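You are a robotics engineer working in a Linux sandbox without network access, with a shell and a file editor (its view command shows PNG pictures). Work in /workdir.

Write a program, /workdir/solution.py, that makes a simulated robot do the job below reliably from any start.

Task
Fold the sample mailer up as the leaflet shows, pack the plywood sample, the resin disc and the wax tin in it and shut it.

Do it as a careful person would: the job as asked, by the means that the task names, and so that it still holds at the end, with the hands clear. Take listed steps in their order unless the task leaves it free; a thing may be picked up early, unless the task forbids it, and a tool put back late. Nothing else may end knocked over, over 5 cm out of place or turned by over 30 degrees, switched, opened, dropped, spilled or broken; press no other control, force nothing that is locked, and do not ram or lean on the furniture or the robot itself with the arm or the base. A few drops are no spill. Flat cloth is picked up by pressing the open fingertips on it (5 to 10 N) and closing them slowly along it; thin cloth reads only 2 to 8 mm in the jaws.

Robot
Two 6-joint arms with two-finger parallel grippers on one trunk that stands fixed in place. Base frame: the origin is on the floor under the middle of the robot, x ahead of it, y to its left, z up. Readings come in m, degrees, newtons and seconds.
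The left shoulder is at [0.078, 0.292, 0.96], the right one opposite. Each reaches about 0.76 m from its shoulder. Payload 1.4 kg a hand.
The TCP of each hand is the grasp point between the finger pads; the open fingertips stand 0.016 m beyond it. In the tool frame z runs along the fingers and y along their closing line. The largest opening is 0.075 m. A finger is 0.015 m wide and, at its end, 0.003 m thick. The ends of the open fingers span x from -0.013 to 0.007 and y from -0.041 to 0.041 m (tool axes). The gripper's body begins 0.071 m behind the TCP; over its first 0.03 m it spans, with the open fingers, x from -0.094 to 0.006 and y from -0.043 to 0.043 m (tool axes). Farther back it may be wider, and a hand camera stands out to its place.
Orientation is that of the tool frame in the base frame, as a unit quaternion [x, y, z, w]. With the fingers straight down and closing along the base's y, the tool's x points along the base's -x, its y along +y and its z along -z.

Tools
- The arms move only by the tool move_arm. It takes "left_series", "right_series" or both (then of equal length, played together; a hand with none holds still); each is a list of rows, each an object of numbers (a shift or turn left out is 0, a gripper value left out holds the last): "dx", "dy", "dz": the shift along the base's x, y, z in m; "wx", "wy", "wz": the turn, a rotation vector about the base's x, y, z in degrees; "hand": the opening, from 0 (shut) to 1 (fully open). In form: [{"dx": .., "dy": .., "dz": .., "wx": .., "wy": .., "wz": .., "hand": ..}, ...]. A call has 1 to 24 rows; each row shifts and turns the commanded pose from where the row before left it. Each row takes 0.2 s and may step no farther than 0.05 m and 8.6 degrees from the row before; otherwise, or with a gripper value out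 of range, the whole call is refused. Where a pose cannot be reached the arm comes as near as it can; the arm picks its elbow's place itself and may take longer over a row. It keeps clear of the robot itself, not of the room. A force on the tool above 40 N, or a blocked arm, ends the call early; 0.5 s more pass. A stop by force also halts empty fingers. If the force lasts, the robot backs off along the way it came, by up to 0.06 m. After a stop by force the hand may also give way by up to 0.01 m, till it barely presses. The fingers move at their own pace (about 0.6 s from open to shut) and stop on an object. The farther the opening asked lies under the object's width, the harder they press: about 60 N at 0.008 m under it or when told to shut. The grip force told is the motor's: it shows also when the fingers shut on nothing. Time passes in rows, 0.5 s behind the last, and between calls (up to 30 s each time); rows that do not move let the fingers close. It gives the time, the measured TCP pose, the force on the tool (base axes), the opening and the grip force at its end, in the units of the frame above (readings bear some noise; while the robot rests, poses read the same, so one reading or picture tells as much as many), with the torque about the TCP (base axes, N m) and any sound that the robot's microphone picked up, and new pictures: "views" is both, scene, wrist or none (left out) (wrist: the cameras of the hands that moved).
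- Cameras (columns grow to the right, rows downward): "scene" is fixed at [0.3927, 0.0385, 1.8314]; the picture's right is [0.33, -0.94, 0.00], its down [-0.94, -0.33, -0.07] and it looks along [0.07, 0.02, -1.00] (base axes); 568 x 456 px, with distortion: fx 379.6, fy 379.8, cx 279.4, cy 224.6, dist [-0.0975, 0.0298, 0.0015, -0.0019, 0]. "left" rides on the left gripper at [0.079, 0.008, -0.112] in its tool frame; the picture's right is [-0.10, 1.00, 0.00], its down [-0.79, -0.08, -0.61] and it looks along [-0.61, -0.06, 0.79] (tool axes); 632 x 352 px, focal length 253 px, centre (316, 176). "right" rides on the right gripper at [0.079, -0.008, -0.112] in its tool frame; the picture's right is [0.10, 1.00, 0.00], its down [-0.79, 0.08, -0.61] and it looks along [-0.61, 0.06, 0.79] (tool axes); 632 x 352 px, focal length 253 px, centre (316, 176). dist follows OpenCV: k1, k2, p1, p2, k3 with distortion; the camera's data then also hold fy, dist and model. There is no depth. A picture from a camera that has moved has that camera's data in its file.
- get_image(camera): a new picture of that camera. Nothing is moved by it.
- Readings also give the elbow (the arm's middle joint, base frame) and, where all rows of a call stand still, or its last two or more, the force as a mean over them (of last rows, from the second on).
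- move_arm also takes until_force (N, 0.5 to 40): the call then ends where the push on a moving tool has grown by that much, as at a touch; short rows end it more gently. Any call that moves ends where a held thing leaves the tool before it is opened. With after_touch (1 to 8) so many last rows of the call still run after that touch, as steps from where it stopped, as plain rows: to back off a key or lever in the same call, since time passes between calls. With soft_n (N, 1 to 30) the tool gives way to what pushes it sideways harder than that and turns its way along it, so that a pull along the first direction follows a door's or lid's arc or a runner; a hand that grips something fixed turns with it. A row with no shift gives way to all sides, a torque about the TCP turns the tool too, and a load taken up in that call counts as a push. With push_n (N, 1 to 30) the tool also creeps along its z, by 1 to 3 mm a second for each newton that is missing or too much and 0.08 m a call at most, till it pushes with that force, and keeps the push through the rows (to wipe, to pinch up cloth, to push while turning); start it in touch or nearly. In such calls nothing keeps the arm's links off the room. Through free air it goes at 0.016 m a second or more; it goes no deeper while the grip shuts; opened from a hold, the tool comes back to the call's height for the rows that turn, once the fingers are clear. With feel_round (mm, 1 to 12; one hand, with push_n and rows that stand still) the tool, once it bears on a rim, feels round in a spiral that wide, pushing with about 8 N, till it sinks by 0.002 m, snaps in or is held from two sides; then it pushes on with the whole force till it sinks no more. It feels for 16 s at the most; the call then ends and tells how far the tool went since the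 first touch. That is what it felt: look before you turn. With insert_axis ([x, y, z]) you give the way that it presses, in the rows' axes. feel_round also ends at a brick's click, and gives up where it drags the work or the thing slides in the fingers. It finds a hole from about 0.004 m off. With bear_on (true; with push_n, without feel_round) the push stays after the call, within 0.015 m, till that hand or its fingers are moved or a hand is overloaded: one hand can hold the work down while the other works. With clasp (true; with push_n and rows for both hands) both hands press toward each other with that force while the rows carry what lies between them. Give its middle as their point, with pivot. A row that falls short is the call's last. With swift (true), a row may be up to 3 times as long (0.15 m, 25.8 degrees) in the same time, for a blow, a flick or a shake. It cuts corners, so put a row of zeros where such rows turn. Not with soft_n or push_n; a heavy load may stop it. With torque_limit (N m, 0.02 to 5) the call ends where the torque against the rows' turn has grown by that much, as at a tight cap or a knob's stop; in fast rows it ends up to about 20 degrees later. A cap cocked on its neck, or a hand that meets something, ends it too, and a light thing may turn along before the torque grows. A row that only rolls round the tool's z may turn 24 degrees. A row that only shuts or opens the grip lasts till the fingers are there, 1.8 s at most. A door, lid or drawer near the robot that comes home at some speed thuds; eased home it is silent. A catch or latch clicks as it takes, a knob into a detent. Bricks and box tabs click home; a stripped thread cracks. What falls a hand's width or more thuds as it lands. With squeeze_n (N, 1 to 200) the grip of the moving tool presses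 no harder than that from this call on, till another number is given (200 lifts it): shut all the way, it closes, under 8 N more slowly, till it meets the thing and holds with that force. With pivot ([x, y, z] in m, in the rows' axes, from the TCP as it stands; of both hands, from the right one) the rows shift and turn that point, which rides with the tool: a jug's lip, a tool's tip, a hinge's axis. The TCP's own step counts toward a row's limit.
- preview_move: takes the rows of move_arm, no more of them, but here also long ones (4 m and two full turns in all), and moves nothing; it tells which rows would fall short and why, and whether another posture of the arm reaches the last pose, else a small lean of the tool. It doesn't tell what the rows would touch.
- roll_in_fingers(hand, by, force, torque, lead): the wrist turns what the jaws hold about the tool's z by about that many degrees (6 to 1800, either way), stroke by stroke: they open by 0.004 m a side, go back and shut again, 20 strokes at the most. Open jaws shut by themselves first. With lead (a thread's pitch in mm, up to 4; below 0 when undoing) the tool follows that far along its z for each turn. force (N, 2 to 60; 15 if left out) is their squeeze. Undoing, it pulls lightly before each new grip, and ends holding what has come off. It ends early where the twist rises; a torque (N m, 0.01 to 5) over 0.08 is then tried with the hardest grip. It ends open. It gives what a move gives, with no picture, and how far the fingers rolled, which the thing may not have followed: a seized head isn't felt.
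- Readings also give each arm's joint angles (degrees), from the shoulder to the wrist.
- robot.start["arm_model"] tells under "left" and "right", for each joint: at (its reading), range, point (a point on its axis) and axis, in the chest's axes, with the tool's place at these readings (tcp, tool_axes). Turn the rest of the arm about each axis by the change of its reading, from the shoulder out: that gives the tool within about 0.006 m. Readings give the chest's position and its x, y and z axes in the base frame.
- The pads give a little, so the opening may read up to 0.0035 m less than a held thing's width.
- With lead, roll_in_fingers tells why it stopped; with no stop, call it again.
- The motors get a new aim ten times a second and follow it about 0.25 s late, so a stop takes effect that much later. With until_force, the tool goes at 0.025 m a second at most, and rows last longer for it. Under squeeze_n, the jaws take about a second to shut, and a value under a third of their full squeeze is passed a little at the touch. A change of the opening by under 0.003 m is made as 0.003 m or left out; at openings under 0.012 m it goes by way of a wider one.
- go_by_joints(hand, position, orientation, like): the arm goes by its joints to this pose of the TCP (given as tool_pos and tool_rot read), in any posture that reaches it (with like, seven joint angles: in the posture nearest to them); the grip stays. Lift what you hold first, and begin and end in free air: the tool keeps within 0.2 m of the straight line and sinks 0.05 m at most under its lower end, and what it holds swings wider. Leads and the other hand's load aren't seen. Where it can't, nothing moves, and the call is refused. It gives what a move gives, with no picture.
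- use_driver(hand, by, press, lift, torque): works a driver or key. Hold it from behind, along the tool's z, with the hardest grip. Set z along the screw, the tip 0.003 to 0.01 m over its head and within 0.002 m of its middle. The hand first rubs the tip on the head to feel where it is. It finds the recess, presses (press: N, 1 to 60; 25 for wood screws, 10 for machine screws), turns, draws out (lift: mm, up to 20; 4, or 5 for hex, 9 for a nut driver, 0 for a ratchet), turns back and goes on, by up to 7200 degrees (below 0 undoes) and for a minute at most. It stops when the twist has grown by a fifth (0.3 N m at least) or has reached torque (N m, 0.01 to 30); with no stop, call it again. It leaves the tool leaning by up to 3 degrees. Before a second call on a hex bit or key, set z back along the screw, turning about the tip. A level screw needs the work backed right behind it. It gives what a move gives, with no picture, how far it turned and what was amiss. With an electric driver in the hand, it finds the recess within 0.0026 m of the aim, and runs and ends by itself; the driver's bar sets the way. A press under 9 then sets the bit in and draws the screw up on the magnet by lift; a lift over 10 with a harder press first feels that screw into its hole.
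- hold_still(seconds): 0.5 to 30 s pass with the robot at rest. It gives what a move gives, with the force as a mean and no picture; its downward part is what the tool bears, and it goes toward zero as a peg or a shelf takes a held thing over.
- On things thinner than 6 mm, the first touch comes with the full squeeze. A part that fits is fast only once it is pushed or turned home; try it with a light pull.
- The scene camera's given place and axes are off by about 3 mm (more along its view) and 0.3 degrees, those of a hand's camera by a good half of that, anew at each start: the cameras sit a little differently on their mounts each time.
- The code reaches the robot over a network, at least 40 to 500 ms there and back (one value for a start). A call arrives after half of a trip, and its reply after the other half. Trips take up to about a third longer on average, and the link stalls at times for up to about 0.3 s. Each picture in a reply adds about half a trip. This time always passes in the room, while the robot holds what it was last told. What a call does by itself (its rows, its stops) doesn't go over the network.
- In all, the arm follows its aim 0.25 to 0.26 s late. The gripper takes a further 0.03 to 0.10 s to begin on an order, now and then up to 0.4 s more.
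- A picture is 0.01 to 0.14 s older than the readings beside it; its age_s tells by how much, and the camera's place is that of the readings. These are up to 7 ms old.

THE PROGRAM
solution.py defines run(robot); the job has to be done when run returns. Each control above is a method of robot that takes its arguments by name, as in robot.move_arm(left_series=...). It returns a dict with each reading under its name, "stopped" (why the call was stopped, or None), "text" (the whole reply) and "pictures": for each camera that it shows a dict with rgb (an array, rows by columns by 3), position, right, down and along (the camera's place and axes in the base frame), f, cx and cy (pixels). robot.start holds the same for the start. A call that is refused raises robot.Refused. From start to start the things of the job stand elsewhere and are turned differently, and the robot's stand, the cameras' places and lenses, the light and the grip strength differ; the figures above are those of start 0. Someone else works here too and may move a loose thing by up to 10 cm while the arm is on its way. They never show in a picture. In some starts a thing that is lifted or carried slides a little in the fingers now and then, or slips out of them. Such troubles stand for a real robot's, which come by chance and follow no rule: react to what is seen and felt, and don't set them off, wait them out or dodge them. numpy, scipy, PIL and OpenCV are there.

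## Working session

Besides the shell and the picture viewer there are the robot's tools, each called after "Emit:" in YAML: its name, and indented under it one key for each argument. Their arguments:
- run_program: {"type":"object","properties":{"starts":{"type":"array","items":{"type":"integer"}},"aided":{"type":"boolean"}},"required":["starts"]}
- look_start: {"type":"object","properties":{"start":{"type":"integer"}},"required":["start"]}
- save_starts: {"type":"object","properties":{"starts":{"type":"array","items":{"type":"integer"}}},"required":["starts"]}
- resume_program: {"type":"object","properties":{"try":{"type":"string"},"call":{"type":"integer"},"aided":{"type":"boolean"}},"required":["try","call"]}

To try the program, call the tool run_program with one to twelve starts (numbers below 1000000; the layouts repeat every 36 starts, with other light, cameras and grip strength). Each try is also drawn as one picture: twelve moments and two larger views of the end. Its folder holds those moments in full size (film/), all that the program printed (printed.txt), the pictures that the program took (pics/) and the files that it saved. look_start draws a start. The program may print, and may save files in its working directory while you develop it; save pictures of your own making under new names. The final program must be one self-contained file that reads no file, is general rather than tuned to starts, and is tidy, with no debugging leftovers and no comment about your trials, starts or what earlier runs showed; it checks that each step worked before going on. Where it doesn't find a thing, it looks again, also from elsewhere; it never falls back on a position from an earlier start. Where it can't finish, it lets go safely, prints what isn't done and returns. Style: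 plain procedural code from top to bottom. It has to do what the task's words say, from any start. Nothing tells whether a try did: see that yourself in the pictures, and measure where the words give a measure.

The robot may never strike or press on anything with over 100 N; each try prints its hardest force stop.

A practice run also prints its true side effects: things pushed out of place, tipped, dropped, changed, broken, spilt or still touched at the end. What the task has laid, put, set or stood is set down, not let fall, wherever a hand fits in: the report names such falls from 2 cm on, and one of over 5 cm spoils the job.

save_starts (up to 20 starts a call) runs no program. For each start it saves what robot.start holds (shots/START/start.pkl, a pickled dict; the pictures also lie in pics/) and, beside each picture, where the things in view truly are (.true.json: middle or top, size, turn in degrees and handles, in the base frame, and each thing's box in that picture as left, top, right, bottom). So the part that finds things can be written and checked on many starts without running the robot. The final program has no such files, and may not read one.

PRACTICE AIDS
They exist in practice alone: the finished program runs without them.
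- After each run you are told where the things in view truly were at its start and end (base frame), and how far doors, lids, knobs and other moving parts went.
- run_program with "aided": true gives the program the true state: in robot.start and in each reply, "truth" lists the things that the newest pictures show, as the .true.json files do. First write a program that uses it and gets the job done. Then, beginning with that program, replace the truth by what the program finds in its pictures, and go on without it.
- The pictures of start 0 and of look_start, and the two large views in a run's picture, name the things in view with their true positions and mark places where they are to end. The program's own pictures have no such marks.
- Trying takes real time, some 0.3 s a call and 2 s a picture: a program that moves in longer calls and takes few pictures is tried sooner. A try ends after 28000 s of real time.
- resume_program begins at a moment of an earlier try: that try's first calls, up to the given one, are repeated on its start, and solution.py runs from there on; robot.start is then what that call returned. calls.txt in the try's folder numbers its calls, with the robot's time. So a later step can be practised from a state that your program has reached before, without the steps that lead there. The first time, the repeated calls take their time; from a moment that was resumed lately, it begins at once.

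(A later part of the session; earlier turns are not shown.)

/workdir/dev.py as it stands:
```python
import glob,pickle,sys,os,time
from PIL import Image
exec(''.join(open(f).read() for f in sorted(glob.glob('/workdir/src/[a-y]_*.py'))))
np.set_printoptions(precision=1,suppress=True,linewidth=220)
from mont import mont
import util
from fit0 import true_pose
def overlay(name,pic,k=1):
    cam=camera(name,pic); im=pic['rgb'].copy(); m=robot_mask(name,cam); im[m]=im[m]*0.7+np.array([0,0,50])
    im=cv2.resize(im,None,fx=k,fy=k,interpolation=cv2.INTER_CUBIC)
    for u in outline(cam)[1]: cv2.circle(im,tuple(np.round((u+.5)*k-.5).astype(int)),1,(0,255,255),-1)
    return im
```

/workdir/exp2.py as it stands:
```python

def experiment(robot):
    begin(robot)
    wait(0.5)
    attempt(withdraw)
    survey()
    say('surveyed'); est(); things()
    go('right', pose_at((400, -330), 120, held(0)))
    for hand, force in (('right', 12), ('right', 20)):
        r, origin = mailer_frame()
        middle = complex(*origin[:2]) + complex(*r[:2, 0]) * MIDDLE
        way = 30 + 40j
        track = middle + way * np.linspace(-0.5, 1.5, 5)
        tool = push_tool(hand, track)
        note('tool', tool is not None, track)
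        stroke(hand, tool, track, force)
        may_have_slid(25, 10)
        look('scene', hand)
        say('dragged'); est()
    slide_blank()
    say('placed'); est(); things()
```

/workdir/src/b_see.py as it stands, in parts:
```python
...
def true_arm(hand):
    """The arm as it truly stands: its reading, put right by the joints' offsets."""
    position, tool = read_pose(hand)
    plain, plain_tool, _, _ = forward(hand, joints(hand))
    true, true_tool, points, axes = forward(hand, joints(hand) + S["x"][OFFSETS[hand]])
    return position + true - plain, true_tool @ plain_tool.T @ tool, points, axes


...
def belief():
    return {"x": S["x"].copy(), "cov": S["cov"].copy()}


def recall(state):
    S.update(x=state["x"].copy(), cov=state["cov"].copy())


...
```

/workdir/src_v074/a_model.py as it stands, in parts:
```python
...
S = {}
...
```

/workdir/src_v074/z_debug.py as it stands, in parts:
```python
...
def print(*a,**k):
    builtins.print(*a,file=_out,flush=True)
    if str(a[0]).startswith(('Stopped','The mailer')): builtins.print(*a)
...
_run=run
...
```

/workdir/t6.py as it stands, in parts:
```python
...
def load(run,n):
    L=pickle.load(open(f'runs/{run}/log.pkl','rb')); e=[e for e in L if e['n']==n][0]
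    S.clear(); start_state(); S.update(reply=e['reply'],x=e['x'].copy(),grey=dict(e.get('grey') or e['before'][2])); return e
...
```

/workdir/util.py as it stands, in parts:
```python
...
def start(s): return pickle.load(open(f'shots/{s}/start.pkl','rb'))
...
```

```bash
cd /workdir && python3 - <<'E'
p='src/b_see.py'; s=open(p).read()
s=s.replace('''    return {"x": S["x"].copy(), "cov": S["cov"].copy()}''','''    return {key: S[key].copy() for key in ("x", "cov", "sighted")}''')
s=s.replace('''    S.update(x=state["x"].copy(), cov=state["cov"].copy())''','''    S.update({key: value.copy() for key, value in state.items()})''')
open(p,'w').write(s)
import json
P=[json.load(open(f'shots/{s}/pics/000_scene.json'))['position'] for s in (2000,2001)]
open('exp_blind.py','w').write(f'''

def experiment(robot):
    """on two starts the scene camera is treated as wholly hidden"""
    global robot_mask
    plain=robot_mask
    if min(np.abs(np.array(robot.start['pictures']['scene']['position'])-p).max() for p in {P})<0.002:
        print('BLIND'); robot_mask=lambda name,cam: plain(name,cam)|(name=='scene')
    _run(robot)
''')
E
./build.sh exp_blind.py
```

```text
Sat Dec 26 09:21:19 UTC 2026
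```

Emit:
run_program:
  starts: [1010,2069,2096,2000,2001,2013]
  aided: true

```text
start 1010: the program ran to its end; ended at 1041 s after 952 calls; force stops 0; side effects: none; picture: runs/081_start1010/film.png
truly, at the start (base frame, m): sample mailer middle [0.434, 0.043, 0.741], turned 145.0 degrees; plywood sample middle [0.482, -0.216, 0.749], turned 74.0 degrees; sample mailer inside top [0.432, 0.04, 0.743], turned 145.0 degrees; resin disc middle [0.543, -0.298, 0.748], turned -58.0 degrees; wax tin middle [0.396, 0.32, 0.749], turned -111.0 degrees; sample mailer right wall top middle [0.304, 0.136, 0.741], turned to -0.0 degrees (shut 90.0, open 0.0); sample mailer right inner wall middle [0.278, 0.154, 0.741], turned to -0.0 degrees (shut 90.0, open 0.0); sample mailer right outer wall middle [0.33, 0.117, 0.741], turned to -0.0 degrees (shut 90.0, open 0.0); sample mailer right front ear middle [0.383, 0.17, 0.741], turned to -0.0 degrees (shut 90.0, open 0.0); sample mailer right back ear middle [0.297, 0.049, 0.741], turned to 0.0 degrees (shut 90.0, open 0.0); sample mailer right lid wing middle [0.26, -0.016, 0.741], turned to 0.0 degrees (shut 90.0, open 0.0); sample mailer front wall middle [0.478, 0.104, 0.741], turned to 0.0 degrees (shut 90.0, open 0.0); sample mailer back wall middle [0.39, -0.019, 0.741], turned to -0.0 degrees (shut 90.0, open 0.0); sample mailer lid middle [0.347, -0.079, 0.741], turned to -0.0 degrees (shut 90.0, open 0.0); sample mailer tuck flap middle [0.307, -0.136, 0.741], turned to -0.0 degrees (shut 90.0, open 0.0); sample mailer left front ear middle [0.571, 0.037, 0.741], turned to -0.0 degrees (shut 90.0, open 0.0)
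truly, at the end (base frame, m): sample mailer left wall top middle [0.428, 0.122, 0.799], turned to 94.3 degrees (shut 90.0, open 0.0); sample mailer left outer wall middle [0.428, 0.125, 0.771], turned to 89.5 degrees (shut 90.0, open 0.0); sample mailer left lid wing middle [0.429, 0.112, 0.776], turned to 93.1 degrees (shut 90.0, open 0.0); sample mailer right wall top middle [0.419, -0.068, 0.799], turned to 94.5 degrees (shut 90.0, open 0.0); sample mailer right outer wall middle [0.418, -0.072, 0.771], turned to 89.5 degrees (shut 90.0, open 0.0); sample mailer right inner wall middle [0.419, -0.065, 0.771], turned to 84.8 degrees (shut 90.0, open 0.0); sample mailer front wall middle [0.376, 0.029, 0.77], turned to 89.1 degrees (shut 90.0, open 0.0); sample mailer lid middle [0.423, 0.027, 0.797], turned to 91.5 degrees (shut 90.0, open 0.0); sample mailer back wall middle [0.469, 0.024, 0.771], turned to 91.3 degrees (shut 90.0, open 0.0)
truly, parts that move: sample mailer right wall top turns from 90 (shut) to 0 (open) degrees: -0 at the start, -0.1 to 155.6 on the way, 94.5 at the end; sample mailer right inner wall turns from 90 (shut) to 0 (open) degrees: -0 at the start, -2.6 to 111.4 on the way, 84.8 at the end; sample mailer right outer wall turns from 90 (shut) to 0 (open) degrees: -0 at the start, -0.4 to 90.4 on the way, 89.5 at the end; sample mailer right front ear turns from 90 (shut) to 0 (open) degrees: -0 at the start, -16.5 to 155.8 on the way, 89.4 at the end; sample mailer right back ear turns from 90 (shut) to 0 (open) degrees: 0 at the start, -5.3 to 151.5 on the way, 89.4 at the end; sample mailer right lid wing turns from 90 (shut) to 0 (open) degrees: 0 at the start, -1.9 to 161.2 on the way, 92.4 at the end; sample mailer front wall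 turns from 90 (shut) to 0 (open) degrees: 0 at the start, -0.2 to 142.3 on the way, 89.1 at the end; sample mailer back wall turns from 90 (shut) to 0 (open) degrees: -0 at the start, -0.5 to 91.4 on the way, 91.3 at the end
The mailer is folded, packed and shut.

start 2069: the program ran to its end; ended at 1266 s after 886 calls; force stops 0; side effects: none; picture: runs/081_start2069/film.png
truly, at the start (base frame, m): sample mailer middle [0.541, 0.167, 0.741], turned 113.0 degrees; plywood sample middle [0.544, -0.222, 0.749], turned 151.0 degrees; sample mailer inside top [0.537, 0.165, 0.743], turned 113.0 degrees; resin disc middle [0.579, -0.127, 0.748], turned 147.0 degrees; wax tin middle [0.481, 0.421, 0.749], turned -179.0 degrees; sample mailer right lid wing middle [0.361, 0.209, 0.741], turned to 0.0 degrees (shut 90.0, open 0.0); sample mailer right back ear middle [0.428, 0.244, 0.741], turned to 0.0 degrees (shut 90.0, open 0.0); sample mailer lid middle [0.403, 0.109, 0.741], turned to -0.0 degrees (shut 90.0, open 0.0); sample mailer right wall top middle [0.479, 0.314, 0.741], turned to -0.0 degrees (shut 90.0, open 0.0); sample mailer right outer wall middle [0.492, 0.284, 0.741], turned to -0.0 degrees (shut 90.0, open 0.0); sample mailer right inner wall middle [0.467, 0.343, 0.741], turned to -0.0 degrees (shut 90.0, open 0.0); sample mailer tuck flap middle [0.338, 0.082, 0.741], turned to -0.0 degrees (shut 90.0, open 0.0); sample mailer back wall middle [0.471, 0.138, 0.741], turned to -0.0 degrees (shut 90.0, open 0.0); sample mailer right front ear middle [0.565, 0.301, 0.741], turned to -0.0 degrees (shut 90.0, open 0.0); sample mailer left lid wing middle [0.444, 0.01, 0.741], turned to 0.0 degrees (shut 90.0, open 0.0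); sample mailer front wall middle [0.61, 0.196, 0.741], turned to 0.0 degrees (shut 90.0, open 0.0)
truly, at the end (base frame, m): sample mailer left wall top middle [0.404, 0.096, 0.799], turned to 92.3 degrees (shut 90.0, open 0.0); sample mailer right wall top middle [0.409, -0.094, 0.799], turned to 94.5 degrees (shut 90.0, open 0.0); sample mailer left outer wall middle [0.404, 0.1, 0.771], turned to 89.5 degrees (shut 90.0, open 0.0); sample mailer right outer wall middle [0.409, -0.097, 0.771], turned to 89.5 degrees (shut 90.0, open 0.0); sample mailer left lid wing middle [0.406, 0.087, 0.777], turned to 94.3 degrees (shut 90.0, open 0.0); sample mailer right inner wall middle [0.408, -0.09, 0.771], turned to 84.8 degrees (shut 90.0, open 0.0); sample mailer lid middle [0.407, 0.001, 0.797], turned to 91.4 degrees (shut 90.0, open 0.0); sample mailer front wall middle [0.36, 0.0, 0.77], turned to 89.1 degrees (shut 90.0, open 0.0)
truly, parts that move: sample mailer right lid wing turns from 90 (shut) to 0 (open) degrees: 0 at the start, -1.3 to 163.8 on the way, 94.7 at the end; sample mailer right back ear turns from 90 (shut) to 0 (open) degrees: 0 at the start, -5.4 to 149.2 on the way, 89.4 at the end; sample mailer lid turns from 90 (shut) to 0 (open) degrees: -0 at the start, -13.5 to 91.5 on the way, 91.4 at the end; sample mailer right wall top turns from 90 (shut) to 0 (open) degrees: -0 at the start, -0 to 153.8 on the way, 94.5 at the end; sample mailer right outer wall turns from 90 (shut) to 0 (open) degrees: -0 at the start, -0.2 to 90.4 on the way, 89.5 at the end; sample mailer right inner wall turns from 90 (shut) to 0 (open) degrees: -0 at the start, -1.9 to 111.2 on the way, 84.8 at the end; sample mailer tuck flap turns from 90 (shut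) to 0 (open) degrees: -0 at the start, -2.2 to 135.4 on the way, 88.2 at the end; sample mailer back wall turns from 90 (shut) to 0 (open) degrees: -0 at the start, -0.3 to 91.4 on the way, 91.3 at the end
The mailer is folded, packed and shut.

start 2096: the program ran to its end; ended at 1288 s after 855 calls; force stops 0; side effects: none; picture: runs/081_start2096/film.png
truly, at the start (base frame, m): sample mailer middle [0.445, 0.069, 0.741], turned 40.0 degrees; plywood sample middle [0.393, -0.259, 0.749], turned -60.0 degrees; sample mailer inside top [0.443, 0.072, 0.743], turned 40.0 degrees; resin disc middle [0.488, -0.187, 0.748], turned -142.0 degrees; wax tin middle [0.483, 0.43, 0.749], turned 51.0 degrees; sample mailer left inner wall middle [0.299, -0.055, 0.741], turned to -0.0 degrees (shut 90.0, open 0.0); sample mailer left wall top middle [0.323, -0.035, 0.741], turned to -0.0 degrees (shut 90.0, open 0.0); sample mailer left lid wing middle [0.267, 0.113, 0.741], turned to 0.0 degrees (shut 90.0, open 0.0); sample mailer left front ear middle [0.405, -0.062, 0.741], turned to -0.0 degrees (shut 90.0, open 0.0); sample mailer lid middle [0.349, 0.183, 0.741], turned to -0.0 degrees (shut 90.0, open 0.0); sample mailer left outer wall middle [0.348, -0.014, 0.741], turned to -0.0 degrees (shut 90.0, open 0.0); sample mailer left back ear middle [0.31, 0.051, 0.741], turned to 0.0 degrees (shut 90.0, open 0.0); sample mailer back wall middle [0.396, 0.126, 0.741], turned to -0.0 degrees (shut 90.0, open 0.0); sample mailer tuck flap middle [0.303, 0.236, 0.741], turned to -0.0 degrees (shut 90.0, open 0.0); sample mailer right lid wing middle [0.431, 0.252, 0.741], turned to 0.0 degrees (shut 90.0, open 0.0); sample mailer right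 back ear middle [0.485, 0.199, 0.741], turned to 0.0 degrees (shut 90.0, open 0.0)
truly, at the end (base frame, m): sample mailer left wall top middle [0.41, 0.101, 0.799], turned to 94.7 degrees (shut 90.0, open 0.0); sample mailer right wall top middle [0.412, -0.09, 0.799], turned to 94.4 degrees (shut 90.0, open 0.0); sample mailer left outer wall middle [0.41, 0.104, 0.771], turned to 89.5 degrees (shut 90.0, open 0.0); sample mailer right outer wall middle [0.412, -0.093, 0.771], turned to 89.5 degrees (shut 90.0, open 0.0); sample mailer left inner wall middle [0.41, 0.097, 0.771], turned to 84.6 degrees (shut 90.0, open 0.0); sample mailer left lid wing middle [0.411, 0.091, 0.777], turned to 94.5 degrees (shut 90.0, open 0.0); sample mailer right inner wall middle [0.412, -0.086, 0.771], turned to 84.8 degrees (shut 90.0, open 0.0); sample mailer lid middle [0.411, 0.006, 0.797], turned to 91.4 degrees (shut 90.0, open 0.0); sample mailer front wall middle [0.364, 0.005, 0.77], turned to 89.1 degrees (shut 90.0, open 0.0)
truly, parts that move: sample mailer left inner wall turns from 90 (shut) to 0 (open) degrees: -0 at the start, -1.2 to 111.3 on the way, 84.6 at the end; sample mailer left wall top turns from 90 (shut) to 0 (open) degrees: -0 at the start, -0.1 to 153.8 on the way, 94.7 at the end; sample mailer left lid wing turns from 90 (shut) to 0 (open) degrees: 0 at the start, 0 to 163 on the way, 94.5 at the end; sample mailer left front ear turns from 90 (shut) to 0 (open) degrees: -0 at the start, -9.2 to 163.3 on the way, 89.4 at the end; sample mailer lid turns from 90 (shut) to 0 (open) degrees: -0 at the start, -11.6 to 91.5 on the way, 91.4 at the end; sample mailer left outer wall turns from 90 (shut) to 0 (open) degrees: -0 at the start, -0.1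 to 90.4 on the way, 89.5 at the end; sample mailer left back ear turns from 90 (shut) to 0 (open) degrees: 0 at the start, -1.1 to 147.1 on the way, 89.4 at the end; sample mailer back wall turns from 90 (shut) to 0 (open) degrees: -0 at the start, -0.6 to 91.4 on the way, 91.3 at the end
The mailer is folded, packed and shut.

start 2000: the program ran to its end; ended at 861 s after 782 calls; force stops 0; side effects: none; picture: runs/081_start2000/film.png
truly, at the start (base frame, m): sample mailer middle [0.457, 0.09, 0.741], turned -173.0 degrees; plywood sample middle [0.303, -0.169, 0.749], turned -94.0 degrees; sample mailer inside top [0.458, 0.086, 0.743], turned -173.0 degrees; resin disc middle [0.253, -0.094, 0.748], turned 69.0 degrees; wax tin middle [0.316, 0.389, 0.749], turned 103.0 degrees; sample mailer right lid wing middle [0.369, -0.072, 0.741], turned to 0.0 degrees (shut 90.0, open 0.0); sample mailer right back ear middle [0.353, 0.002, 0.741], turned to 0.0 degrees (shut 90.0, open 0.0); sample mailer lid middle [0.476, -0.058, 0.741], turned to -0.0 degrees (shut 90.0, open 0.0); sample mailer right front ear middle [0.334, 0.149, 0.741], turned to -0.0 degrees (shut 90.0, open 0.0); sample mailer tuck flap middle [0.485, -0.128, 0.741], turned to -0.0 degrees (shut 90.0, open 0.0); sample mailer right wall top middle [0.299, 0.07, 0.741], turned to -0.0 degrees (shut 90.0, open 0.0); sample mailer right inner wall middle [0.268, 0.066, 0.741], turned to -0.0 degrees (shut 90.0, open 0.0); sample mailer right outer wall middle [0.331, 0.074, 0.741], turned to -0.0 degrees (shut 90.0, open 0.0); sample mailer back wall middle [0.467, 0.015, 0.741], turned to -0.0 degrees (shut 90.0, open 0.0); sample mailer front wall middle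 [0.448, 0.165, 0.741], turned to 0.0 degrees (shut 90.0, open 0.0); sample mailer left lid wing middle [0.583, -0.044, 0.741], turned to 0.0 degrees (shut 90.0, open 0.0)
truly, at the end (base frame, m): sample mailer middle [0.424, 0.01, 0.741], turned -95.0 degrees; sample mailer left wall top middle [0.431, 0.105, 0.799], turned to 94.6 degrees (shut 90.0, open 0.0); sample mailer right wall top middle [0.416, -0.085, 0.799], turned to 94.5 degrees (shut 90.0, open 0.0); sample mailer left outer wall middle [0.432, 0.108, 0.771], turned to 89.5 degrees (shut 90.0, open 0.0); sample mailer left lid wing middle [0.432, 0.095, 0.777], turned to 93.9 degrees (shut 90.0, open 0.0); sample mailer right outer wall middle [0.416, -0.088, 0.771], turned to 89.5 degrees (shut 90.0, open 0.0); sample mailer right inner wall middle [0.417, -0.081, 0.771], turned to 84.8 degrees (shut 90.0, open 0.0); sample mailer front wall middle [0.377, 0.014, 0.77], turned to 89.1 degrees (shut 90.0, open 0.0); sample mailer lid middle [0.424, 0.01, 0.797], turned to 91.4 degrees (shut 90.0, open 0.0)
truly, parts that move: sample mailer right lid wing turns from 90 (shut) to 0 (open) degrees: 0 at the start, 0 to 163.6 on the way, 93.9 at the end; sample mailer right back ear turns from 90 (shut) to 0 (open) degrees: 0 at the start, -5.3 to 152 on the way, 89.4 at the end; sample mailer lid turns from 90 (shut) to 0 (open) degrees: -0 at the start, -12.8 to 91.5 on the way, 91.4 at the end; sample mailer right front ear turns from 90 (shut) to 0 (open) degrees: -0 at the start, -17.8 to 161 on the way, 89.4 at the end; sample mailer tuck flap turns from 90 (shut) to 0 (open) degrees: -0 at the start, -3.1 to 138.1 on the way, 88.2 at the end; sample mailer right wall top turns from 90 (shut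) to 0 (open) degrees: -0 at the start, -0.1 to 154.2 on the way, 94.5 at the end; sample mailer right inner wall turns from 90 (shut) to 0 (open) degrees: -0 at the start, -1.9 to 111.1 on the way, 84.8 at the end; sample mailer right outer wall turns from 90 (shut) to 0 (open) degrees: -0 at the start, -0.2 to 90.4 on the way, 89.5 at the end
  return _methods._mean(a, axis=axis, dtype=dtype,
  ret = ret.dtype.type(ret / rcount)
The mailer is folded, packed and shut.

start 2001: the program ran to its end; ended at 972 s after 906 calls; force stops 0; side effects: none; picture: runs/081_start2001/film.png
truly, at the start (base frame, m): sample mailer middle [0.375, 0.156, 0.741], turned 88.0 degrees; plywood sample middle [0.468, -0.105, 0.749], turned -156.0 degrees; sample mailer inside top [0.371, 0.156, 0.743], turned 88.0 degrees; resin disc middle [0.535, -0.206, 0.748], turned 93.0 degrees; wax tin middle [0.272, 0.456, 0.749], turned 145.0 degrees; sample mailer right outer wall middle [0.379, 0.283, 0.741], turned to -0.0 degrees (shut 90.0, open 0.0); sample mailer right wall top middle [0.38, 0.315, 0.741], turned to -0.0 degrees (shut 90.0, open 0.0); sample mailer right back ear middle [0.305, 0.273, 0.741], turned to 0.0 degrees (shut 90.0, open 0.0); sample mailer right front ear middle [0.453, 0.268, 0.741], turned to -0.0 degrees (shut 90.0, open 0.0); sample mailer right inner wall middle [0.381, 0.347, 0.741], turned to -0.0 degrees (shut 90.0, open 0.0); sample mailer front wall middle [0.45, 0.153, 0.741], turned to 0.0 degrees (shut 90.0, open 0.0); sample mailer back wall middle [0.299, 0.158, 0.741], turned to -0.0 degrees (shut 90.0, open 0.0); sample mailer right lid wing middle [0.23, 0.269, 0.741], turned to 0.0 degrees (shut 90.0,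 open 0.0); sample mailer lid middle [0.226, 0.161, 0.741], turned to -0.0 degrees (shut 90.0, open 0.0); sample mailer left back ear middle [0.297, 0.043, 0.741], turned to 0.0 degrees (shut 90.0, open 0.0); sample mailer left front ear middle [0.445, 0.038, 0.741], turned to -0.0 degrees (shut 90.0, open 0.0)
truly, at the end (base frame, m): sample mailer left wall top middle [0.423, 0.095, 0.799], turned to 90.6 degrees (shut 90.0, open 0.0); sample mailer left outer wall middle [0.423, 0.098, 0.771], turned to 89.5 degrees (shut 90.0, open 0.0); sample mailer right wall top middle [0.404, -0.095, 0.799], turned to 94.8 degrees (shut 90.0, open 0.0); sample mailer left lid wing middle [0.424, 0.085, 0.777], turned to 93.9 degrees (shut 90.0, open 0.0); sample mailer right outer wall middle [0.404, -0.098, 0.771], turned to 89.5 degrees (shut 90.0, open 0.0); sample mailer right inner wall middle [0.405, -0.091, 0.771], turned to 84.5 degrees (shut 90.0, open 0.0); sample mailer front wall middle [0.367, 0.005, 0.77], turned to 89.1 degrees (shut 90.0, open 0.0); sample mailer lid middle [0.414, 0.0, 0.797], turned to 91.3 degrees (shut 90.0, open 0.0)
truly, parts that move: sample mailer right outer wall turns from 90 (shut) to 0 (open) degrees: -0 at the start, -0.2 to 90.4 on the way, 89.5 at the end; sample mailer right wall top turns from 90 (shut) to 0 (open) degrees: -0 at the start, -0.2 to 99.6 on the way, 94.8 at the end; sample mailer right back ear turns from 90 (shut) to 0 (open) degrees: 0 at the start, -6.2 to 152.6 on the way, 89.4 at the end; sample mailer right front ear turns from 90 (shut) to 0 (open) degrees: -0 at the start, -10.7 to 155.5 on the way, 89.4 at the end; sample mailer right inner wall turns from 90 (shut) to 0 (open) degrees: -0 at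 the start, -0.6 to 111.2 on the way, 84.5 at the end; sample mailer front wall turns from 90 (shut) to 0 (open) degrees: 0 at the start, -0.1 to 139.9 on the way, 89.1 at the end; sample mailer back wall turns from 90 (shut) to 0 (open) degrees: -0 at the start, -0.1 to 91.4 on the way, 91.3 at the end; sample mailer right lid wing turns from 90 (shut) to 0 (open) degrees: 0 at the start, -2 to 163.1 on the way, 93.6 at the end
  return _methods._mean(a, axis=axis, dtype=dtype,
  ret = ret.dtype.type(ret / rcount)
The mailer is folded, packed and shut.

start 2013: the program ran to its end; ended at 421 s after 401 calls; force stops 2, the hardest at 40 N; side effects: none; picture: runs/081_start2013/film.png
truly, at the start (base frame, m): sample mailer middle [0.399, 0.128, 0.741], turned -70.0 degrees; plywood sample middle [0.456, -0.244, 0.749], turned 120.0 degrees; sample mailer inside top [0.402, 0.129, 0.743], turned -70.0 degrees; resin disc middle [0.413, -0.139, 0.748], turned -38.0 degrees; wax tin middle [0.368, 0.415, 0.749], turned -22.0 degrees; sample mailer left front ear middle [0.29, 0.212, 0.741], turned to -0.0 degrees (shut 90.0, open 0.0); sample mailer right front ear middle [0.368, -0.005, 0.741], turned to -0.0 degrees (shut 90.0, open 0.0); sample mailer front wall middle [0.328, 0.103, 0.741], turned to 0.0 degrees (shut 90.0, open 0.0); sample mailer left outer wall middle [0.356, 0.248, 0.741], turned to -0.0 degrees (shut 90.0, open 0.0); sample mailer left wall top middle [0.345, 0.279, 0.741], turned to -0.0 degrees (shut 90.0, open 0.0); sample mailer left inner wall middle [0.334, 0.308, 0.741], turned to -0.0 degrees (shut 90.0, open 0.0); sample mailer right outer wall middle [0.441, 0.008, 0.741], turned to -0.0 degrees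 (shut 90.0, open 0.0); sample mailer right wall top middle [0.452, -0.022, 0.741], turned to -0.0 degrees (shut 90.0, open 0.0); sample mailer left back ear middle [0.43, 0.261, 0.741], turned to 0.0 degrees (shut 90.0, open 0.0); sample mailer right inner wall middle [0.463, -0.052, 0.741], turned to -0.0 degrees (shut 90.0, open 0.0); sample mailer back wall middle [0.47, 0.154, 0.741], turned to -0.0 degrees (shut 90.0, open 0.0)
truly, at the end (base frame, m): sample mailer middle [0.394, 0.008, 0.742], turned -92.0 degrees; plywood sample middle [0.432, -0.41, 0.749], turned 90.0 degrees; sample mailer inside top [0.398, 0.007, 0.743], turned -92.0 degrees; resin disc middle [0.32, -0.413, 0.748], turned -84.0 degrees; wax tin middle [0.368, 0.415, 0.749], turned -22.0 degrees; sample mailer left inner wall middle [0.4, 0.199, 0.742], turned to -0.0 degrees (shut 90.0, open 0.0); sample mailer right inner wall middle [0.389, -0.184, 0.742], turned to 0.0 degrees (shut 90.0, open 0.0); sample mailer left wall top middle [0.399, 0.167, 0.742], turned to -0.0 degrees (shut 90.0, open 0.0); sample mailer left front ear middle [0.347, 0.124, 0.769], turned to -7.3 degrees (shut 90.0, open 0.0); sample mailer right wall top middle [0.39, -0.152, 0.742], turned to 0.0 degrees (shut 90.0, open 0.0); sample mailer right front ear middle [0.34, -0.106, 0.769], turned to -7.3 degrees (shut 90.0, open 0.0); sample mailer left outer wall middle [0.398, 0.135, 0.742], turned to 0.0 degrees (shut 90.0, open 0.0); sample mailer right outer wall middle [0.391, -0.12, 0.742], turned to 0.2 degrees (shut 90.0, open 0.0); sample mailer left back ear middle [0.465, 0.121, 0.76], turned to 0.1 degrees (shut 90.0, open 0.0); sample mailer right back ear middle [0.458, -0.109, 0.76], turned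 to 0.2 degrees (shut 90.0, open 0.0); sample mailer left lid wing middle [0.514, 0.109, 0.818], turned to 29.5 degrees (shut 90.0, open 0.0)
truly, parts that move: sample mailer left front ear turns from 90 (shut) to 0 (open) degrees: -0 at the start, -19.3 to 0.4 on the way, -7.3 at the end; sample mailer right front ear turns from 90 (shut) to 0 (open) degrees: -0 at the start, -19.3 to 1.3 on the way, -7.3 at the end; sample mailer front wall turns from 90 (shut) to 0 (open) degrees: 0 at the start, 0 to 143.2 on the way, 85.4 at the end; sample mailer left outer wall turns from 90 (shut) to 0 (open) degrees: -0 at the start, -0 to 2.9 on the way, 0 at the end; sample mailer left wall top turns from 90 (shut) to 0 (open) degrees: -0 at the start, -0 to -0 on the way, -0 at the end; sample mailer left inner wall turns from 90 (shut) to 0 (open) degrees: -0 at the start, -0 to -0 on the way, -0 at the end; sample mailer right outer wall turns from 90 (shut) to 0 (open) degrees: -0 at the start, -0 to 3.2 on the way, 0.2 at the end; sample mailer right wall top turns from 90 (shut) to 0 (open) degrees: -0 at the start, -0 to -0 on the way, 0 at the end
Stopped because the front wall does not stand. Not done: standing them up; folding in the left ears; folding in the right ears; locking the side walls; packing the samples; folding the wings and the flap; shutting the lid.
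```

```bash
cd /workdir && cat d21.py; sed -n '/== stage 2/,$p' runs/081_start2013/debug.txt | cut -c1-220 | head -70
```

```text
# d21.py RUN N... : overlays of logged pictures (state before use | after)
import sys,pickle
exec(open('/workdir/dev.py').read())
start_state(); L=pickle.load(open(f'/workdir/runs/{sys.argv[1]}/log.pkl','rb')); ims=[]; seen=set()
for l in L:
    if l['n'] in map(int,sys.argv[2:]) and 'share' in l and (l['n'],l['name']) not in seen:
        seen.add((l['n'],l['name'])); S.update(x=l['x'],reply=l['reply'],grey=l['before'][2]); im=overlay(l['name'],l['picture'])
        if l['name']=='scene':
            c=project(camera('scene',l['picture']),mailer_frame()[1]).astype(int); im=cv2.resize(im[max(0,c[1]-66):c[1]+66,max(0,c[0]-118):c[0]+119],(632,352),interpolation=cv2.INTER_CUBIC)
        cv2.putText(im,"%d %s %s"%(l["n"],l["name"],l["share"] and round(l["share"],2)),(5,20),0,0.6,(255,255,0),2); ims.append(im)
while len(ims)%3: ims.append(ims[0]*0)
Image.fromarray(np.vstack([np.hstack(ims[i:i+3]) for i in range(0,len(ims),3)])).save('/workdir/v/a.png')
    == stage 2
#225 230s/348 held L [ 37.4 -11.   31.3] F[-6.2  5.2  9.6] o0 front=142.1 back=41.7 lid=0.7 LFE=-15.8 RFE=-15.8 RBE=0.3 M[390.   2. 741.] -92 t0
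#230 234s/356 check front front=84.0 back=41.7 lid=0.7 LFE=-2.9 RFE=-2.9 RBE=0.3 RW=0.3 M[390.   2. 742.] -92 t0
   est  [394.5  -1.1 -92.1] front=74~1 back=42~0 LW=31~1
   pic 234 right 0.61
#256 262s/405 held L [ 38.7 -14.1  30.3] F[-6.1  4.2 11. ] o0 front=143.2 back=41.7 LFE=-19.3 RFE=-19.3 RBE=0.3 RW=0.3 M[391.   3. 741.] -92 t0
#261 266s/413 check front front=85.4 back=41.7 lid=0.7 LFE=-7.3 RFE=-7.3 RBE=0.3 RW=0.3 M[391.   3. 742.] -92 t0
   est  [395.4   0.2 -92. ] front=73~1 back=42~0 LW=31~1
   pic 265 left 0.63
   pic 265 right 0.51
   pic 267 right 0.58
   pic 269 right 0.56
#288 295s/459 held L [ 39.3 -13.6  30.9] F[-6.2  3.9  8.2] o0 front=142.5 back=41.7 LFE=-17.9 RFE=-17.9 RBE=0.3 RW=0.3 M[392.   4. 741.] -92 t0
#293 299s/466 check front front=85.4 back=41.7 lid=0.6 LFE=-7.4 RFE=-7.4 RBE=0.3 RW=0.3 M[392.   4. 742.] -92 t0
   est  [396.3   1.  -91.9] front=73~1 back=42~0 LW=31~0
    TROUBLE the front wall does not stand
   pic 302 left 0.63
   pic 302 right 0.52
   pic 304 right 0.6
   pic 306 right 0.59
#326 340s/521 held L [ 37.5 -13.   30.8] F[-6.1  3.6  7.2] o0 front=142.1 back=41.7 LFE=-17.1 RFE=-17.1 RBE=0.3 RW=0.3 M[393.   5. 741.] -92 t0
#331 344s/529 check front front=85.4 back=41.7 lid=0.6 LFE=-7.4 RFE=-7.4 RBE=0.3 RW=0.3 M[393.   6. 742.] -92 t0
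   est  [397.3   2.1 -91.8] front=73~1 back=42~0 LW=31~0
   pic 335 left 0.64
   pic 335 right 0.54
   pic 337 right 0.57
   pic 339 right 0.58
#359 373s/574 held L [ 37.7 -12.7  31. ] F[-5.6  3.5  9. ] o0 front=142.4 back=41.6 LFE=-17.5 RFE=-17.5 M[394.   6. 741.] -92 t0
#364 377s/582 check front front=85.4 back=41.6 lid=0.6 LFE=-7.3 RFE=-7.3 M[394.   7. 742.] -92 t0
   est  [398.2   3.4 -91.7] front=73~1 back=42~0 LW=31~0
   pic 368 left 0.64
   pic 368 right 0.51
   pic 370 right 0.58
   pic 372 right 0.58
#391 406s/626 held L [ 37.9 -12.7  30.3] F[-5.4  3.   7.6] o0 front=142.6 back=41.6 lid=0.6 LFE=-18.0 RFE=-18.0 M[394.   7. 741.] -92 t0
#396 410s/634 check front front=85.4 back=41.6 lid=0.6 LFE=-7.3 RFE=-7.3 M[394.   8. 742.] -92 t0
   est  [398.9   4.2 -91.6] front=73~1 back=42~0 LW=31~0
    TROUBLE the front wall does not stand
Stopped because the front wall does not stand. Not done: standing them up; folding in the left ears; folding in the right ears; locking the side walls; packing the samples; folding the wings and the flap; shutting the li
```

```bash
cd /workdir && sed -n '1,/== stage 2/p' runs/081_start2013/debug.txt | cut -c1-200 | tail -32; python3 d21.py 081_start2013 230 261 265; grep -h -A1 "check front" runs/07[23]*/debug.txt runs/081*/debug.txt | grep -A1 "front=[78]" | grep -o "front=[0-9.]*" | paste - - | awk '{printf "%s/%s ",substr($1,7),substr($2,7)}'
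```

```text
#77 79s/121 right 7 planned 400+30j -93 est [398.   36.  -90.2] LBE=0.3 M[390.  37. 742.] -90 t0
#88 92s/138 left 7 planned 387-5j -89 est [390.7  -1.1 -90. ]  M[383.   0. 742.] -90 t0
#88 92s/138 placed  M[383.   0. 742.] -90 t0
   est  [390.7  -1.1 -90. ] 
   true ply [ 432. -410.  749.] y90 t0 res [ 320. -413.  748.] y-84 t0 wax [368. 415. 749.] y-22 t0 | est ply [ 440. -410.   90.] res [ 330. -410.   90.] wax [374. 415.   0.]
   checkpoint 88
    == stage 1
#116 116s/173 push 22 touch 1.2 level -1.3 L [127.6 165.2   2.7] F[-8.4  9.1  6.6] o60 LW=1.4 RBE=0.3 RW=0.3 M[384.   0. 742.] -90 t0
#118 119s/178 up L [116.  166.1  36. ] F[ 1.6  3.5 -0.6] o60 LW=41.8 RBE=0.3 RW=0.3 M[384.   0. 742.] -90 t0
#120 120s/181 free L [148.7 164.1  42.7] F[-2.4  0.4 -2.3] o60 LW=18.8 RBE=0.3 RW=0.3 M[384.   0. 742.] -90 t0
   est  [390.5   0.8 -90.1] LW=18~1
#131 129s/195 push 23 touch 0.8 level -1.7 L [125.7 164.4   3. ] F[-3.4  7.   5.4] o60 LW=20.0 RBE=0.3 RW=0.3 M[384.   0. 742.] -90 t0
#133 132s/200 up L [107.4 163.6  35.5] F[ 0.5  1.1 -2. ] o60 LW=58.4 RBE=0.3 RW=0.3 M[384.   0. 742.] -90 t0
#135 134s/203 free L [147.7 163.9  44.3] F[ 7.4 -2.9 -1.6] o60 LW=29.5 RBE=0.3 RW=0.3 M[384.   0. 742.] -90 t0
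   est  [391.    0.9 -90.2] LW=29~1
#148 147s/224 wedged L [ 90.7 164.1   3.8] F[ 3.2  1.6 -1.3] o0 LW=51.0 M[384.   0. 742.] -90 t0
   !! 150 ['stopped (right hand): the force on the tool passed its limit at 40 N (the readings are from after the stop); the commanded pose is now the measured one']
#150 153s/233 lifted L [ 85.5  19.7 196.2] F[1.2 0.1 0.2] o0 front=67.5 back=6.6 lid=4.1 LFE=0.4 LW=30.8 LO=0.9 RFE=1.3 RBE=0.3 RO=1.1 M[354.   0. 786.] -90 t68
#157 159s/245 check front front=26.5 LFE=0.4 LW=29.8 LO=0.7 RFE=1.3 RBE=0.3 RO=0.8 M[384.  -1. 742.] -90 t0
   est  [388.1  -0.5 -89.9] front=25~1 LW=29~1
   !! 171 ['stopped in row 3 (left hand): the force on the tool passed its limit at 40 N (the readings are from after the stop); the commanded pose is now the measured one']
#177 176s/266 check back front=26.5 lid=0.3 RFE=1.3 RBE=0.3 RW=0.3 RO=0.7 M[384.  -1. 742.] -90 t0
   est  [388.8  -0.1 -90. ] front=25~1 LW=28~1
#188 186s/279 wedged L [ 92.  165.1   2.4] F[-5.4  1.1  1.1] o0 front=26.5 lid=0.3 LW=51.2 RFE=1.3 RBE=0.3 RW=0.3 RO=0.7 M[384.   0. 741.] -90 t0
   !! 189 ['the right forearm leant on something, up to 5 N']
   !! 190 ['the right forearm leant on something, up to 5 N']
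#190 193s/291 lifted L [ 88.9  56.1 108.4] F[ 3.4  6.1 -0.8] o0 front=26.5 back=85.1 lid=6.2 flap=-1.7 LW=47.1 RFE=1.2 RBE=0.3 RW=0.3 RO=0.7 M[386.   0. 741.] -91 t0
   !! 191 ['the right forearm leant on something, up to 4 N']
#197 199s/302 check back front=26.5 back=42.6 lid=1.0 LW=29.8 RFE=1.2 RBE=0.3 RW=0.3 RO=0.6 M[387.   0. 741.] -91 t0
   est  [391.4  -0.2 -90.9] front=26~1 back=43~0 LW=31~1
   checkpoint 197
    == stage 2
84.3/85 89.6/89 84.3/85 89.7/89 83.0/83 82.9/83 82.9/83 84.0/84 83.1/83 82.9/83 82.6/83 83.5/82 83.5/83 89.6/89 82.7/82 82.5/82 89.2/87 89.6/89 82.3/82 82.9/83 82.5/82 83.7/83 89.8/89 83.2/83 84.3/85 81.0/81 83.4/84 89.5/89 83.0/82 83.1/83 82.9/83 84.1/84 84.4/85 82.7/82 84.0/74 85.4/73 85.4/73 85.4/73 85.4/73 85.4/73 82.0/82 89.5/89 82.5/83 89.6/88 
```

View /workdir/v/a.png

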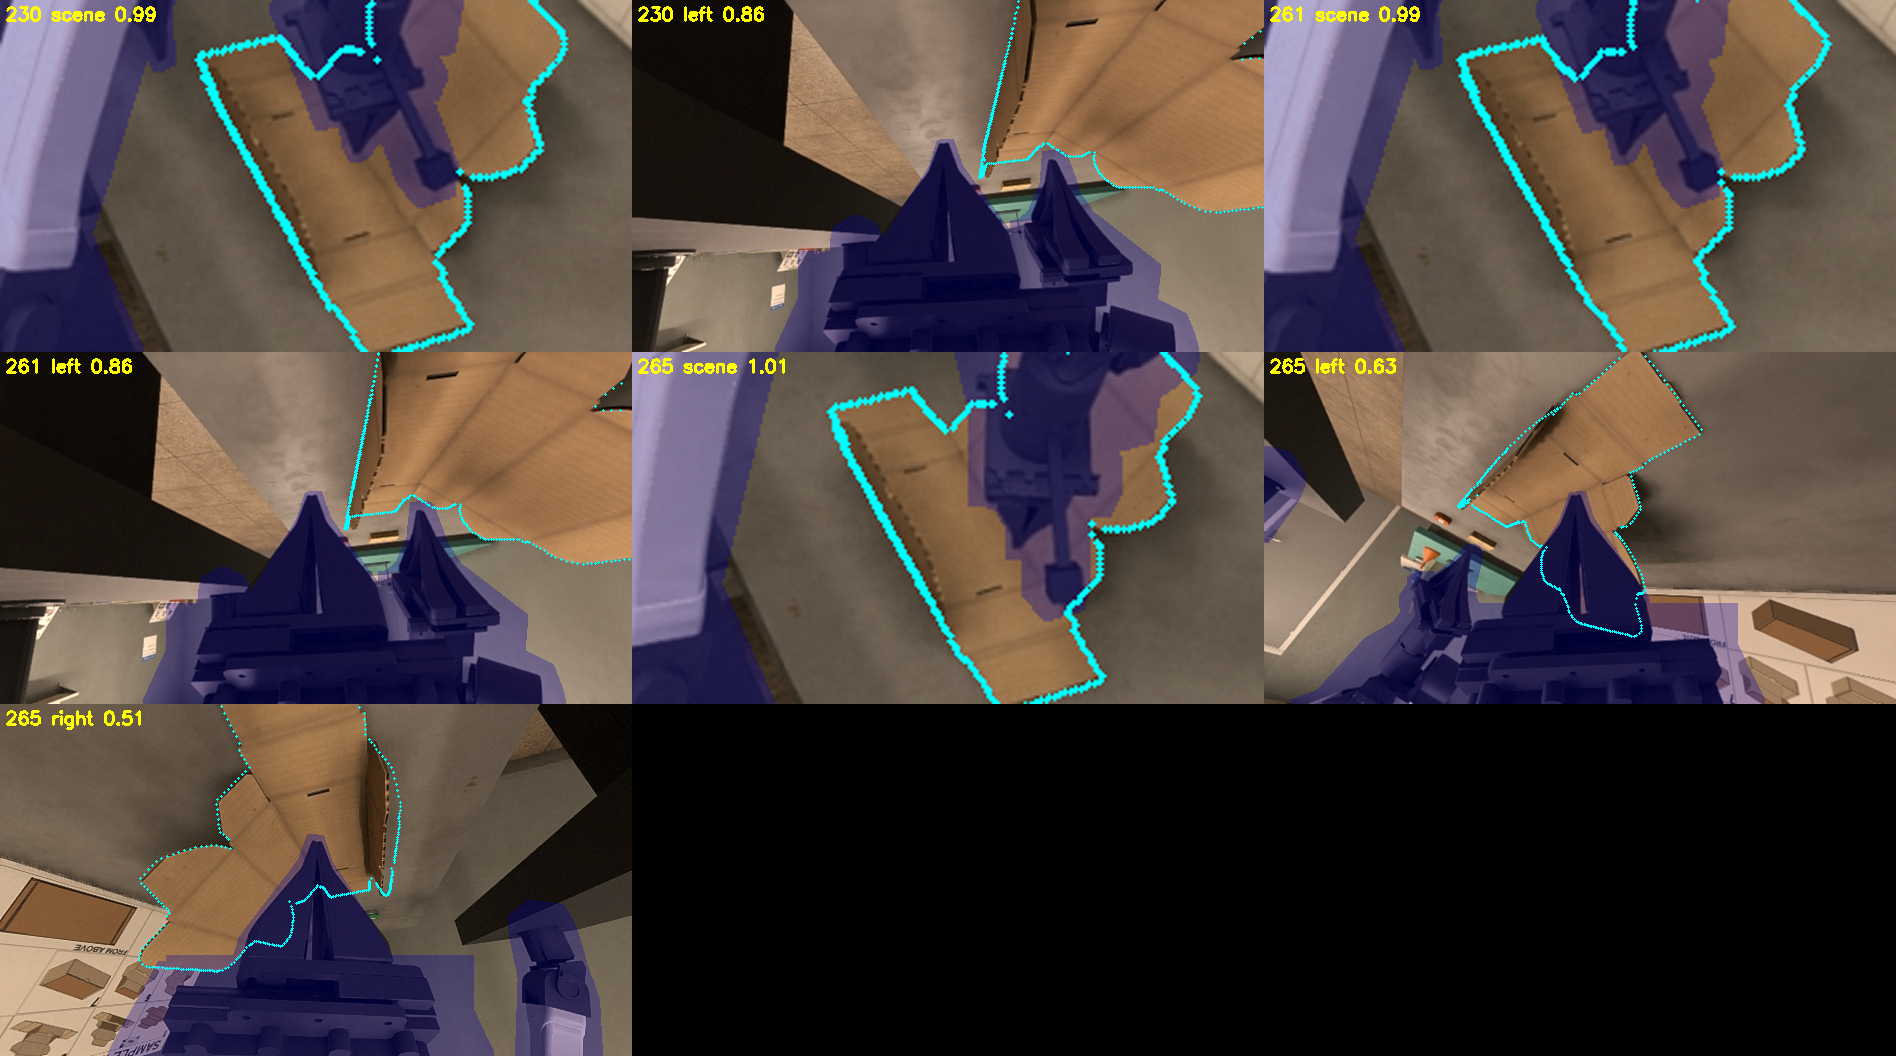

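```bash
cd /workdir && cat d25.py; python3 d25.py 081_start2013 right 137 152; python3 d25.py 081_start2013 left 168 173;  python3 d25.py 081_start2013 left 185 189; grep -c "pic " runs/07[23]*/debug.txt runs/081*/debug.txt | cut -d: -f2 | xargs; grep -H "passed its limit\|blocked" runs/07[23]*/debug.txt runs/081*/debug.txt | cut -c1-130
```

```text
# d25.py RUN HAND A B : joints, force, text
import sys,pickle
exec(open('/workdir/dev.py').read())
run,hand,a,b=sys.argv[1],sys.argv[2],int(sys.argv[3]),int(sys.argv[4])
start_state()
for n,sent,r,x in pickle.load(open(f'/workdir/runs/{run}/moves.pkl','rb')):
    if a<=n<=b:
        S.update(x=x,reply=r,sent=sent)
        print(n,tip_of(hand),'aim',local(hand,aimed(hand)),'q',joints(hand),'F',np.array(r[hand+'_force']),x[:3],[t[:200] for t in r['text'].split('\n') if t and not t.startswith(('left_','right_','time','chest','stops so'))])
137 [-10.5 -61.2  70.4] aim [-10. -59.  70.] q [ 52.6  30.8 101.6  33.   90.6 -32. ] F [-2.9 -3.8  0.4] [391.    0.9 -90.2] ["right joints allow a turn about the tool's z of: [150.0, -80.0]"]
139 [ -9.2 -59.4   7.1] aim [-10. -59.   6.] q [ 52.7  38.6 105.6  21.2  90.9 -31.9] F [-1.  -1.1  1.9] [389.2   1.6 -90.2] ["right joints allow a turn about the tool's z of: [150.0, -80.0]"]
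140 [ -9.6 -60.1   5.5] aim [-10. -59.   3.] q [ 52.8  39.  105.4  21.2  90.9 -31.9] F [-1.4 -3.   6.2] [389.2   1.6 -90.2] ["right joints allow a turn about the tool's z of: [150.0, -80.0]"]
141 [ -9.1 -59.8   5.1] aim [-10.  -59.    0.7] q [ 52.8  39.  105.4  21.2  91.  -31.9] F [-3.3 -3.5 10.3] [389.2   1.6 -90.2] ["right joints allow a turn about the tool's z of: [150.0, -80.0]"]
142 [ -8.8 -59.6   4.2] aim [-10.  -59.   -0.9] q [ 52.9  39.2 105.3  21.3  91.3 -31.9] F [-5.  -5.1 14.2] [389.2   1.6 -90.2] ["right joints allow a turn about the tool's z of: [150.0, -80.0]"]
143 [ -8.7 -59.5   4. ] aim [-10.  -59.   -1.9] q [ 52.9  39.3 105.3  21.3  91.4 -31.9] F [-3.8 -4.3 14.6] [389.2   1.6 -90.2] ["right joints allow a turn about the tool's z of: [150.0, -80.0]"]
144 [ -8.5 -59.6   3.7] aim [-10.  -59.   -2.9] q [ 52.9  39.3 105.3  21.3  91.4 -31.9] F [-5.8 -4.4 17.7] [389.2   1.6 -90.2] ["right joints allow a turn about the tool's z of: [150.0, -80.0]"]
145 [ -8.5 -59.8   3.6] aim [-10.  -59.   -3.9] q [ 52.9  39.4 105.3  21.3  91.5 -31.9] F [-5.6 -2.8 20.6] [389.2   1.6 -90.2] ["right joints allow a turn about the tool's z of: [150.0, -80.0]"]
147 [ -8.7 -60.4   3.7] aim [-10.2 -59.6  -3.9] q [ 53.   39.4 105.3  21.3  91.6 -31.9] F [-3.9 -2.5 20.6] [389.8   1.3 -90.3] ["left joints allow a turn about the tool's z of: [140.0, -100.0]"]
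148 [ -8.7 -60.3   3.6] aim [-10.2 -59.6  -3.9] q [ 53.   39.4 105.2  21.3  91.6 -31.9] F [-6.  -1.8 21.5] [389.8   1.3 -90.3] ["left joints allow a turn about the tool's z of: [150.0, -90.0]"]
149 [ -8.  -59.1   3.9] aim [-10.2 -59.6  -3.9] q [ 53.   39.3 105.2  21.3  91.9 -31.9] F [-4.5 -2.  21.7] [389.8   1.3 -90.3] ["left joints allow a turn about the tool's z of: [150.0, -90.0]"]
150 [ -8.4 -58.    6.3] aim [-10.2 -59.6  -3.9] q [ 53.1  39.  105.2  21.3  92.5 -31.9] F [-0.4 -0.5  3.2] [389.8   1.3 -90.3] ['stopped (right hand): the force on the tool passed its limit at 40 N (the readings are from after the stop); the commanded pose is now the measured one']
151 [ -8.4 -58.    6.1] aim [-10.2 -59.6  -3.9] q [ 53.1  39.1 105.2  21.2  92.4 -31.9] F [-1.4  0.   3. ] [389.8   1.3 -90.3] ["left joints allow a turn about the tool's z of: [150.0, -90.0]"]
152 [ -8.5 -57.9   6. ] aim [-10.2 -59.6  -3.9] q [ 53.1  39.1 105.2  21.2  92.4 -31.9] F [-1.  -1.1  4.1] [389.8   1.3 -90.3] ["left joints allow a turn about the tool's z of: [130.0, -100.0]"]
168 [194.8  98.  114.7] aim [189.4  92.5 119.9] q [ 1.7 41.2 78.2 53.  61.9  6.5] F [ 2.3  0.4 -0.7] [388.1   0.5 -89.9] ["right joints allow a turn about the tool's z of: [180.0, -60.0]"]
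170 [151.6 169.7  -0.5] aim [146. 165.   5.] q [-0.2 70.  64.1 29.9 39.  15.8] F [-8.5  0.8  4.6] [387.7   0.1 -90.2] ["left joints allow a turn about the tool's z of: [140.0, -100.0]"]
171 [139.8 171.    3.9] aim [ 89. 165.   5.] q [ 0.8 69.4 65.3 27.1 38.1 18.2] F [ 3.1  0.4 -0.4] [387.7   0.1 -90.2] ["left joints allow a turn about the tool's z of: [140.0, -100.0]", 'stopped in row 3 (left hand): the force on the tool passed its limit at 40 N (the readings are from after the stop); the commanded pose is now the measured one']
172 [151.4 158.9  32.4] aim [150.  159.2  36.6] q [-0.3 64.7 66.7 34.8 38.6 15.3] F [ 5.3  0.4 -2. ] [387.7   0.1 -90.2] ["left joints allow a turn about the tool's z of: [130.0, -100.0]"]
173 [151.5 158.8  32.2] aim [150.  159.2  36.6] q [-0.3 64.7 66.7 34.8 38.6 15.3] F [ 3.2  0.5 -0.9] [387.7   0.1 -90.2] ["right joints allow a turn about the tool's z of: [180.0, -60.0]"]
185 [190.4  91.4 117.9] aim [189.3  90.3 120.1] q [ 2.2 40.5 78.8 54.  61.8  7.3] F [-1.2  0.7  0.4] [388.5   0.5 -89.9] ["right joints allow a turn about the tool's z of: [180.0, -60.0]"]
187 [148.6 164.    4.2] aim [146. 165.   5.] q [ 0.1 69.6 63.7 32.4 38.8 15.5] F [0.8 0.9 0.9] [388.3   0.6 -90.2] ["left joints allow a turn about the tool's z of: [140.0, -100.0]"]
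188 [ 92.  165.1   2.4] aim [ 89. 165.   5.] q [ 6.4 69.3 65.7 23.7 40.8 24.9] F [-5.4  1.1  1.1] [388.3   0.6 -90.2] ["left joints allow a turn about the tool's z of: [150.0, -90.0]"]
189 [ 88.9  56.3 108.5] aim [ 80.   42.4 118.4] q [  9.5  31.6 109.5  11.8  45.4  29. ] F [ 6.   5.1 -2.3] [388.3   0.6 -90.2] ["left joints allow a turn about the tool's z of: [150.0, -90.0]", 'the right forearm leant on something, up to 5 N']
5 12 1 1 13 0 42 0 1 2 3 29 1 19 0 0 1 0 0 4 0 0 3 3 19 40 54 17 2 2
runs/072_start33/debug.txt:   !! 172 ['stopped in row 5 (left hand): the force on the tool passed its limit at 40 N (the readings 
runs/072_start33/debug.txt:   !! 196 ['stopped in row 4 (left hand): the force on the tool passed its limit at 40 N (the readings 
runs/072_start33/debug.txt:   !! 218 ['stopped in row 6 (left hand): the force on the tool passed its limit at 40 N (the readings 
runs/072_start33/debug.txt:   !! 219 ['stopped in row 4 (left hand): the force on the tool passed its limit at 40 N (the readings 
runs/072_start33/debug.txt:   !! 220 ['stopped in row 3 (left hand): the force on the tool passed its limit at 40 N (the readings 
runs/072_start33/debug.txt:   !! 271 ['stopped in row 4 (left hand): the force on the tool passed its limit at 40 N (the readings 
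runs/072_start33/debug.txt:   !! 272 ['stopped in row 3 (left hand): the force on the tool passed its limit at 40 N (the readings 
runs/072_start33/debug.txt:   !! 298 ['stopped in row 4 (left hand): the force on the tool passed its limit at 40 N (the readings 
runs/072_start33/debug.txt:   !! 299 ['stopped in row 3 (left hand): the force on the tool passed its limit at 40 N (the readings 
runs/072_start33/debug.txt:   !! 323 ['stopped in row 3 (left hand): the force on the tool passed its limit at 40 N (the readings 
runs/072_start33/debug.txt:   !! 324 ['stopped in row 3 (left hand): the force on the tool passed its limit at 40 N (the readings 
runs/072_start45/debug.txt:   !! 153 ['stopped in row 5 (left hand): the force on the tool passed its limit at 40 N (the readings 
runs/072_start45/debug.txt:   !! 175 ['stopped in row 3 (left hand): the force on the tool passed its limit at 40 N (the readings 
runs/072_start45/debug.txt:   !! 198 ['stopped in row 3 (left hand): the force on the tool passed its limit at 40 N (the readings 
runs/072_start45/debug.txt:   !! 199 ['stopped in row 4 (left hand): the force on the tool passed its limit at 40 N (the readings 
runs/072_start45/debug.txt:   !! 281 ['stopped in row 4 (left hand): the force on the tool passed its limit at 40 N (the readings 
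runs/072_start45/debug.txt:   !! 282 ['stopped in row 3 (left hand): the force on the tool passed its limit at 40 N (the readings 
runs/072_start45/debug.txt:   !! 305 ['stopped in row 4 (left hand): the force on the tool passed its limit at 40 N (the readings 
runs/072_start45/debug.txt:   !! 306 ['stopped in row 3 (left hand): the force on the tool passed its limit at 40 N (the readings 
runs/072_start45/debug.txt:   !! 331 ['stopped in row 4 (left hand): the force on the tool passed its limit at 40 N (the readings 
runs/072_start45/debug.txt:   !! 332 ['stopped in row 4 (left hand): the force on the tool passed its limit at 40 N (the readings 
runs/072_start48/debug.txt:   !! 776 ['stopped in row 6 (right hand): the force on the tool passed its limit at 46 N (the readings
runs/081_start2013/debug.txt:   !! 150 ['stopped (right hand): the force on the tool passed its limit at 40 N (the readings are fr
runs/081_start2013/debug.txt:   !! 171 ['stopped in row 3 (left hand): the force on the tool passed its limit at 40 N (the reading
```

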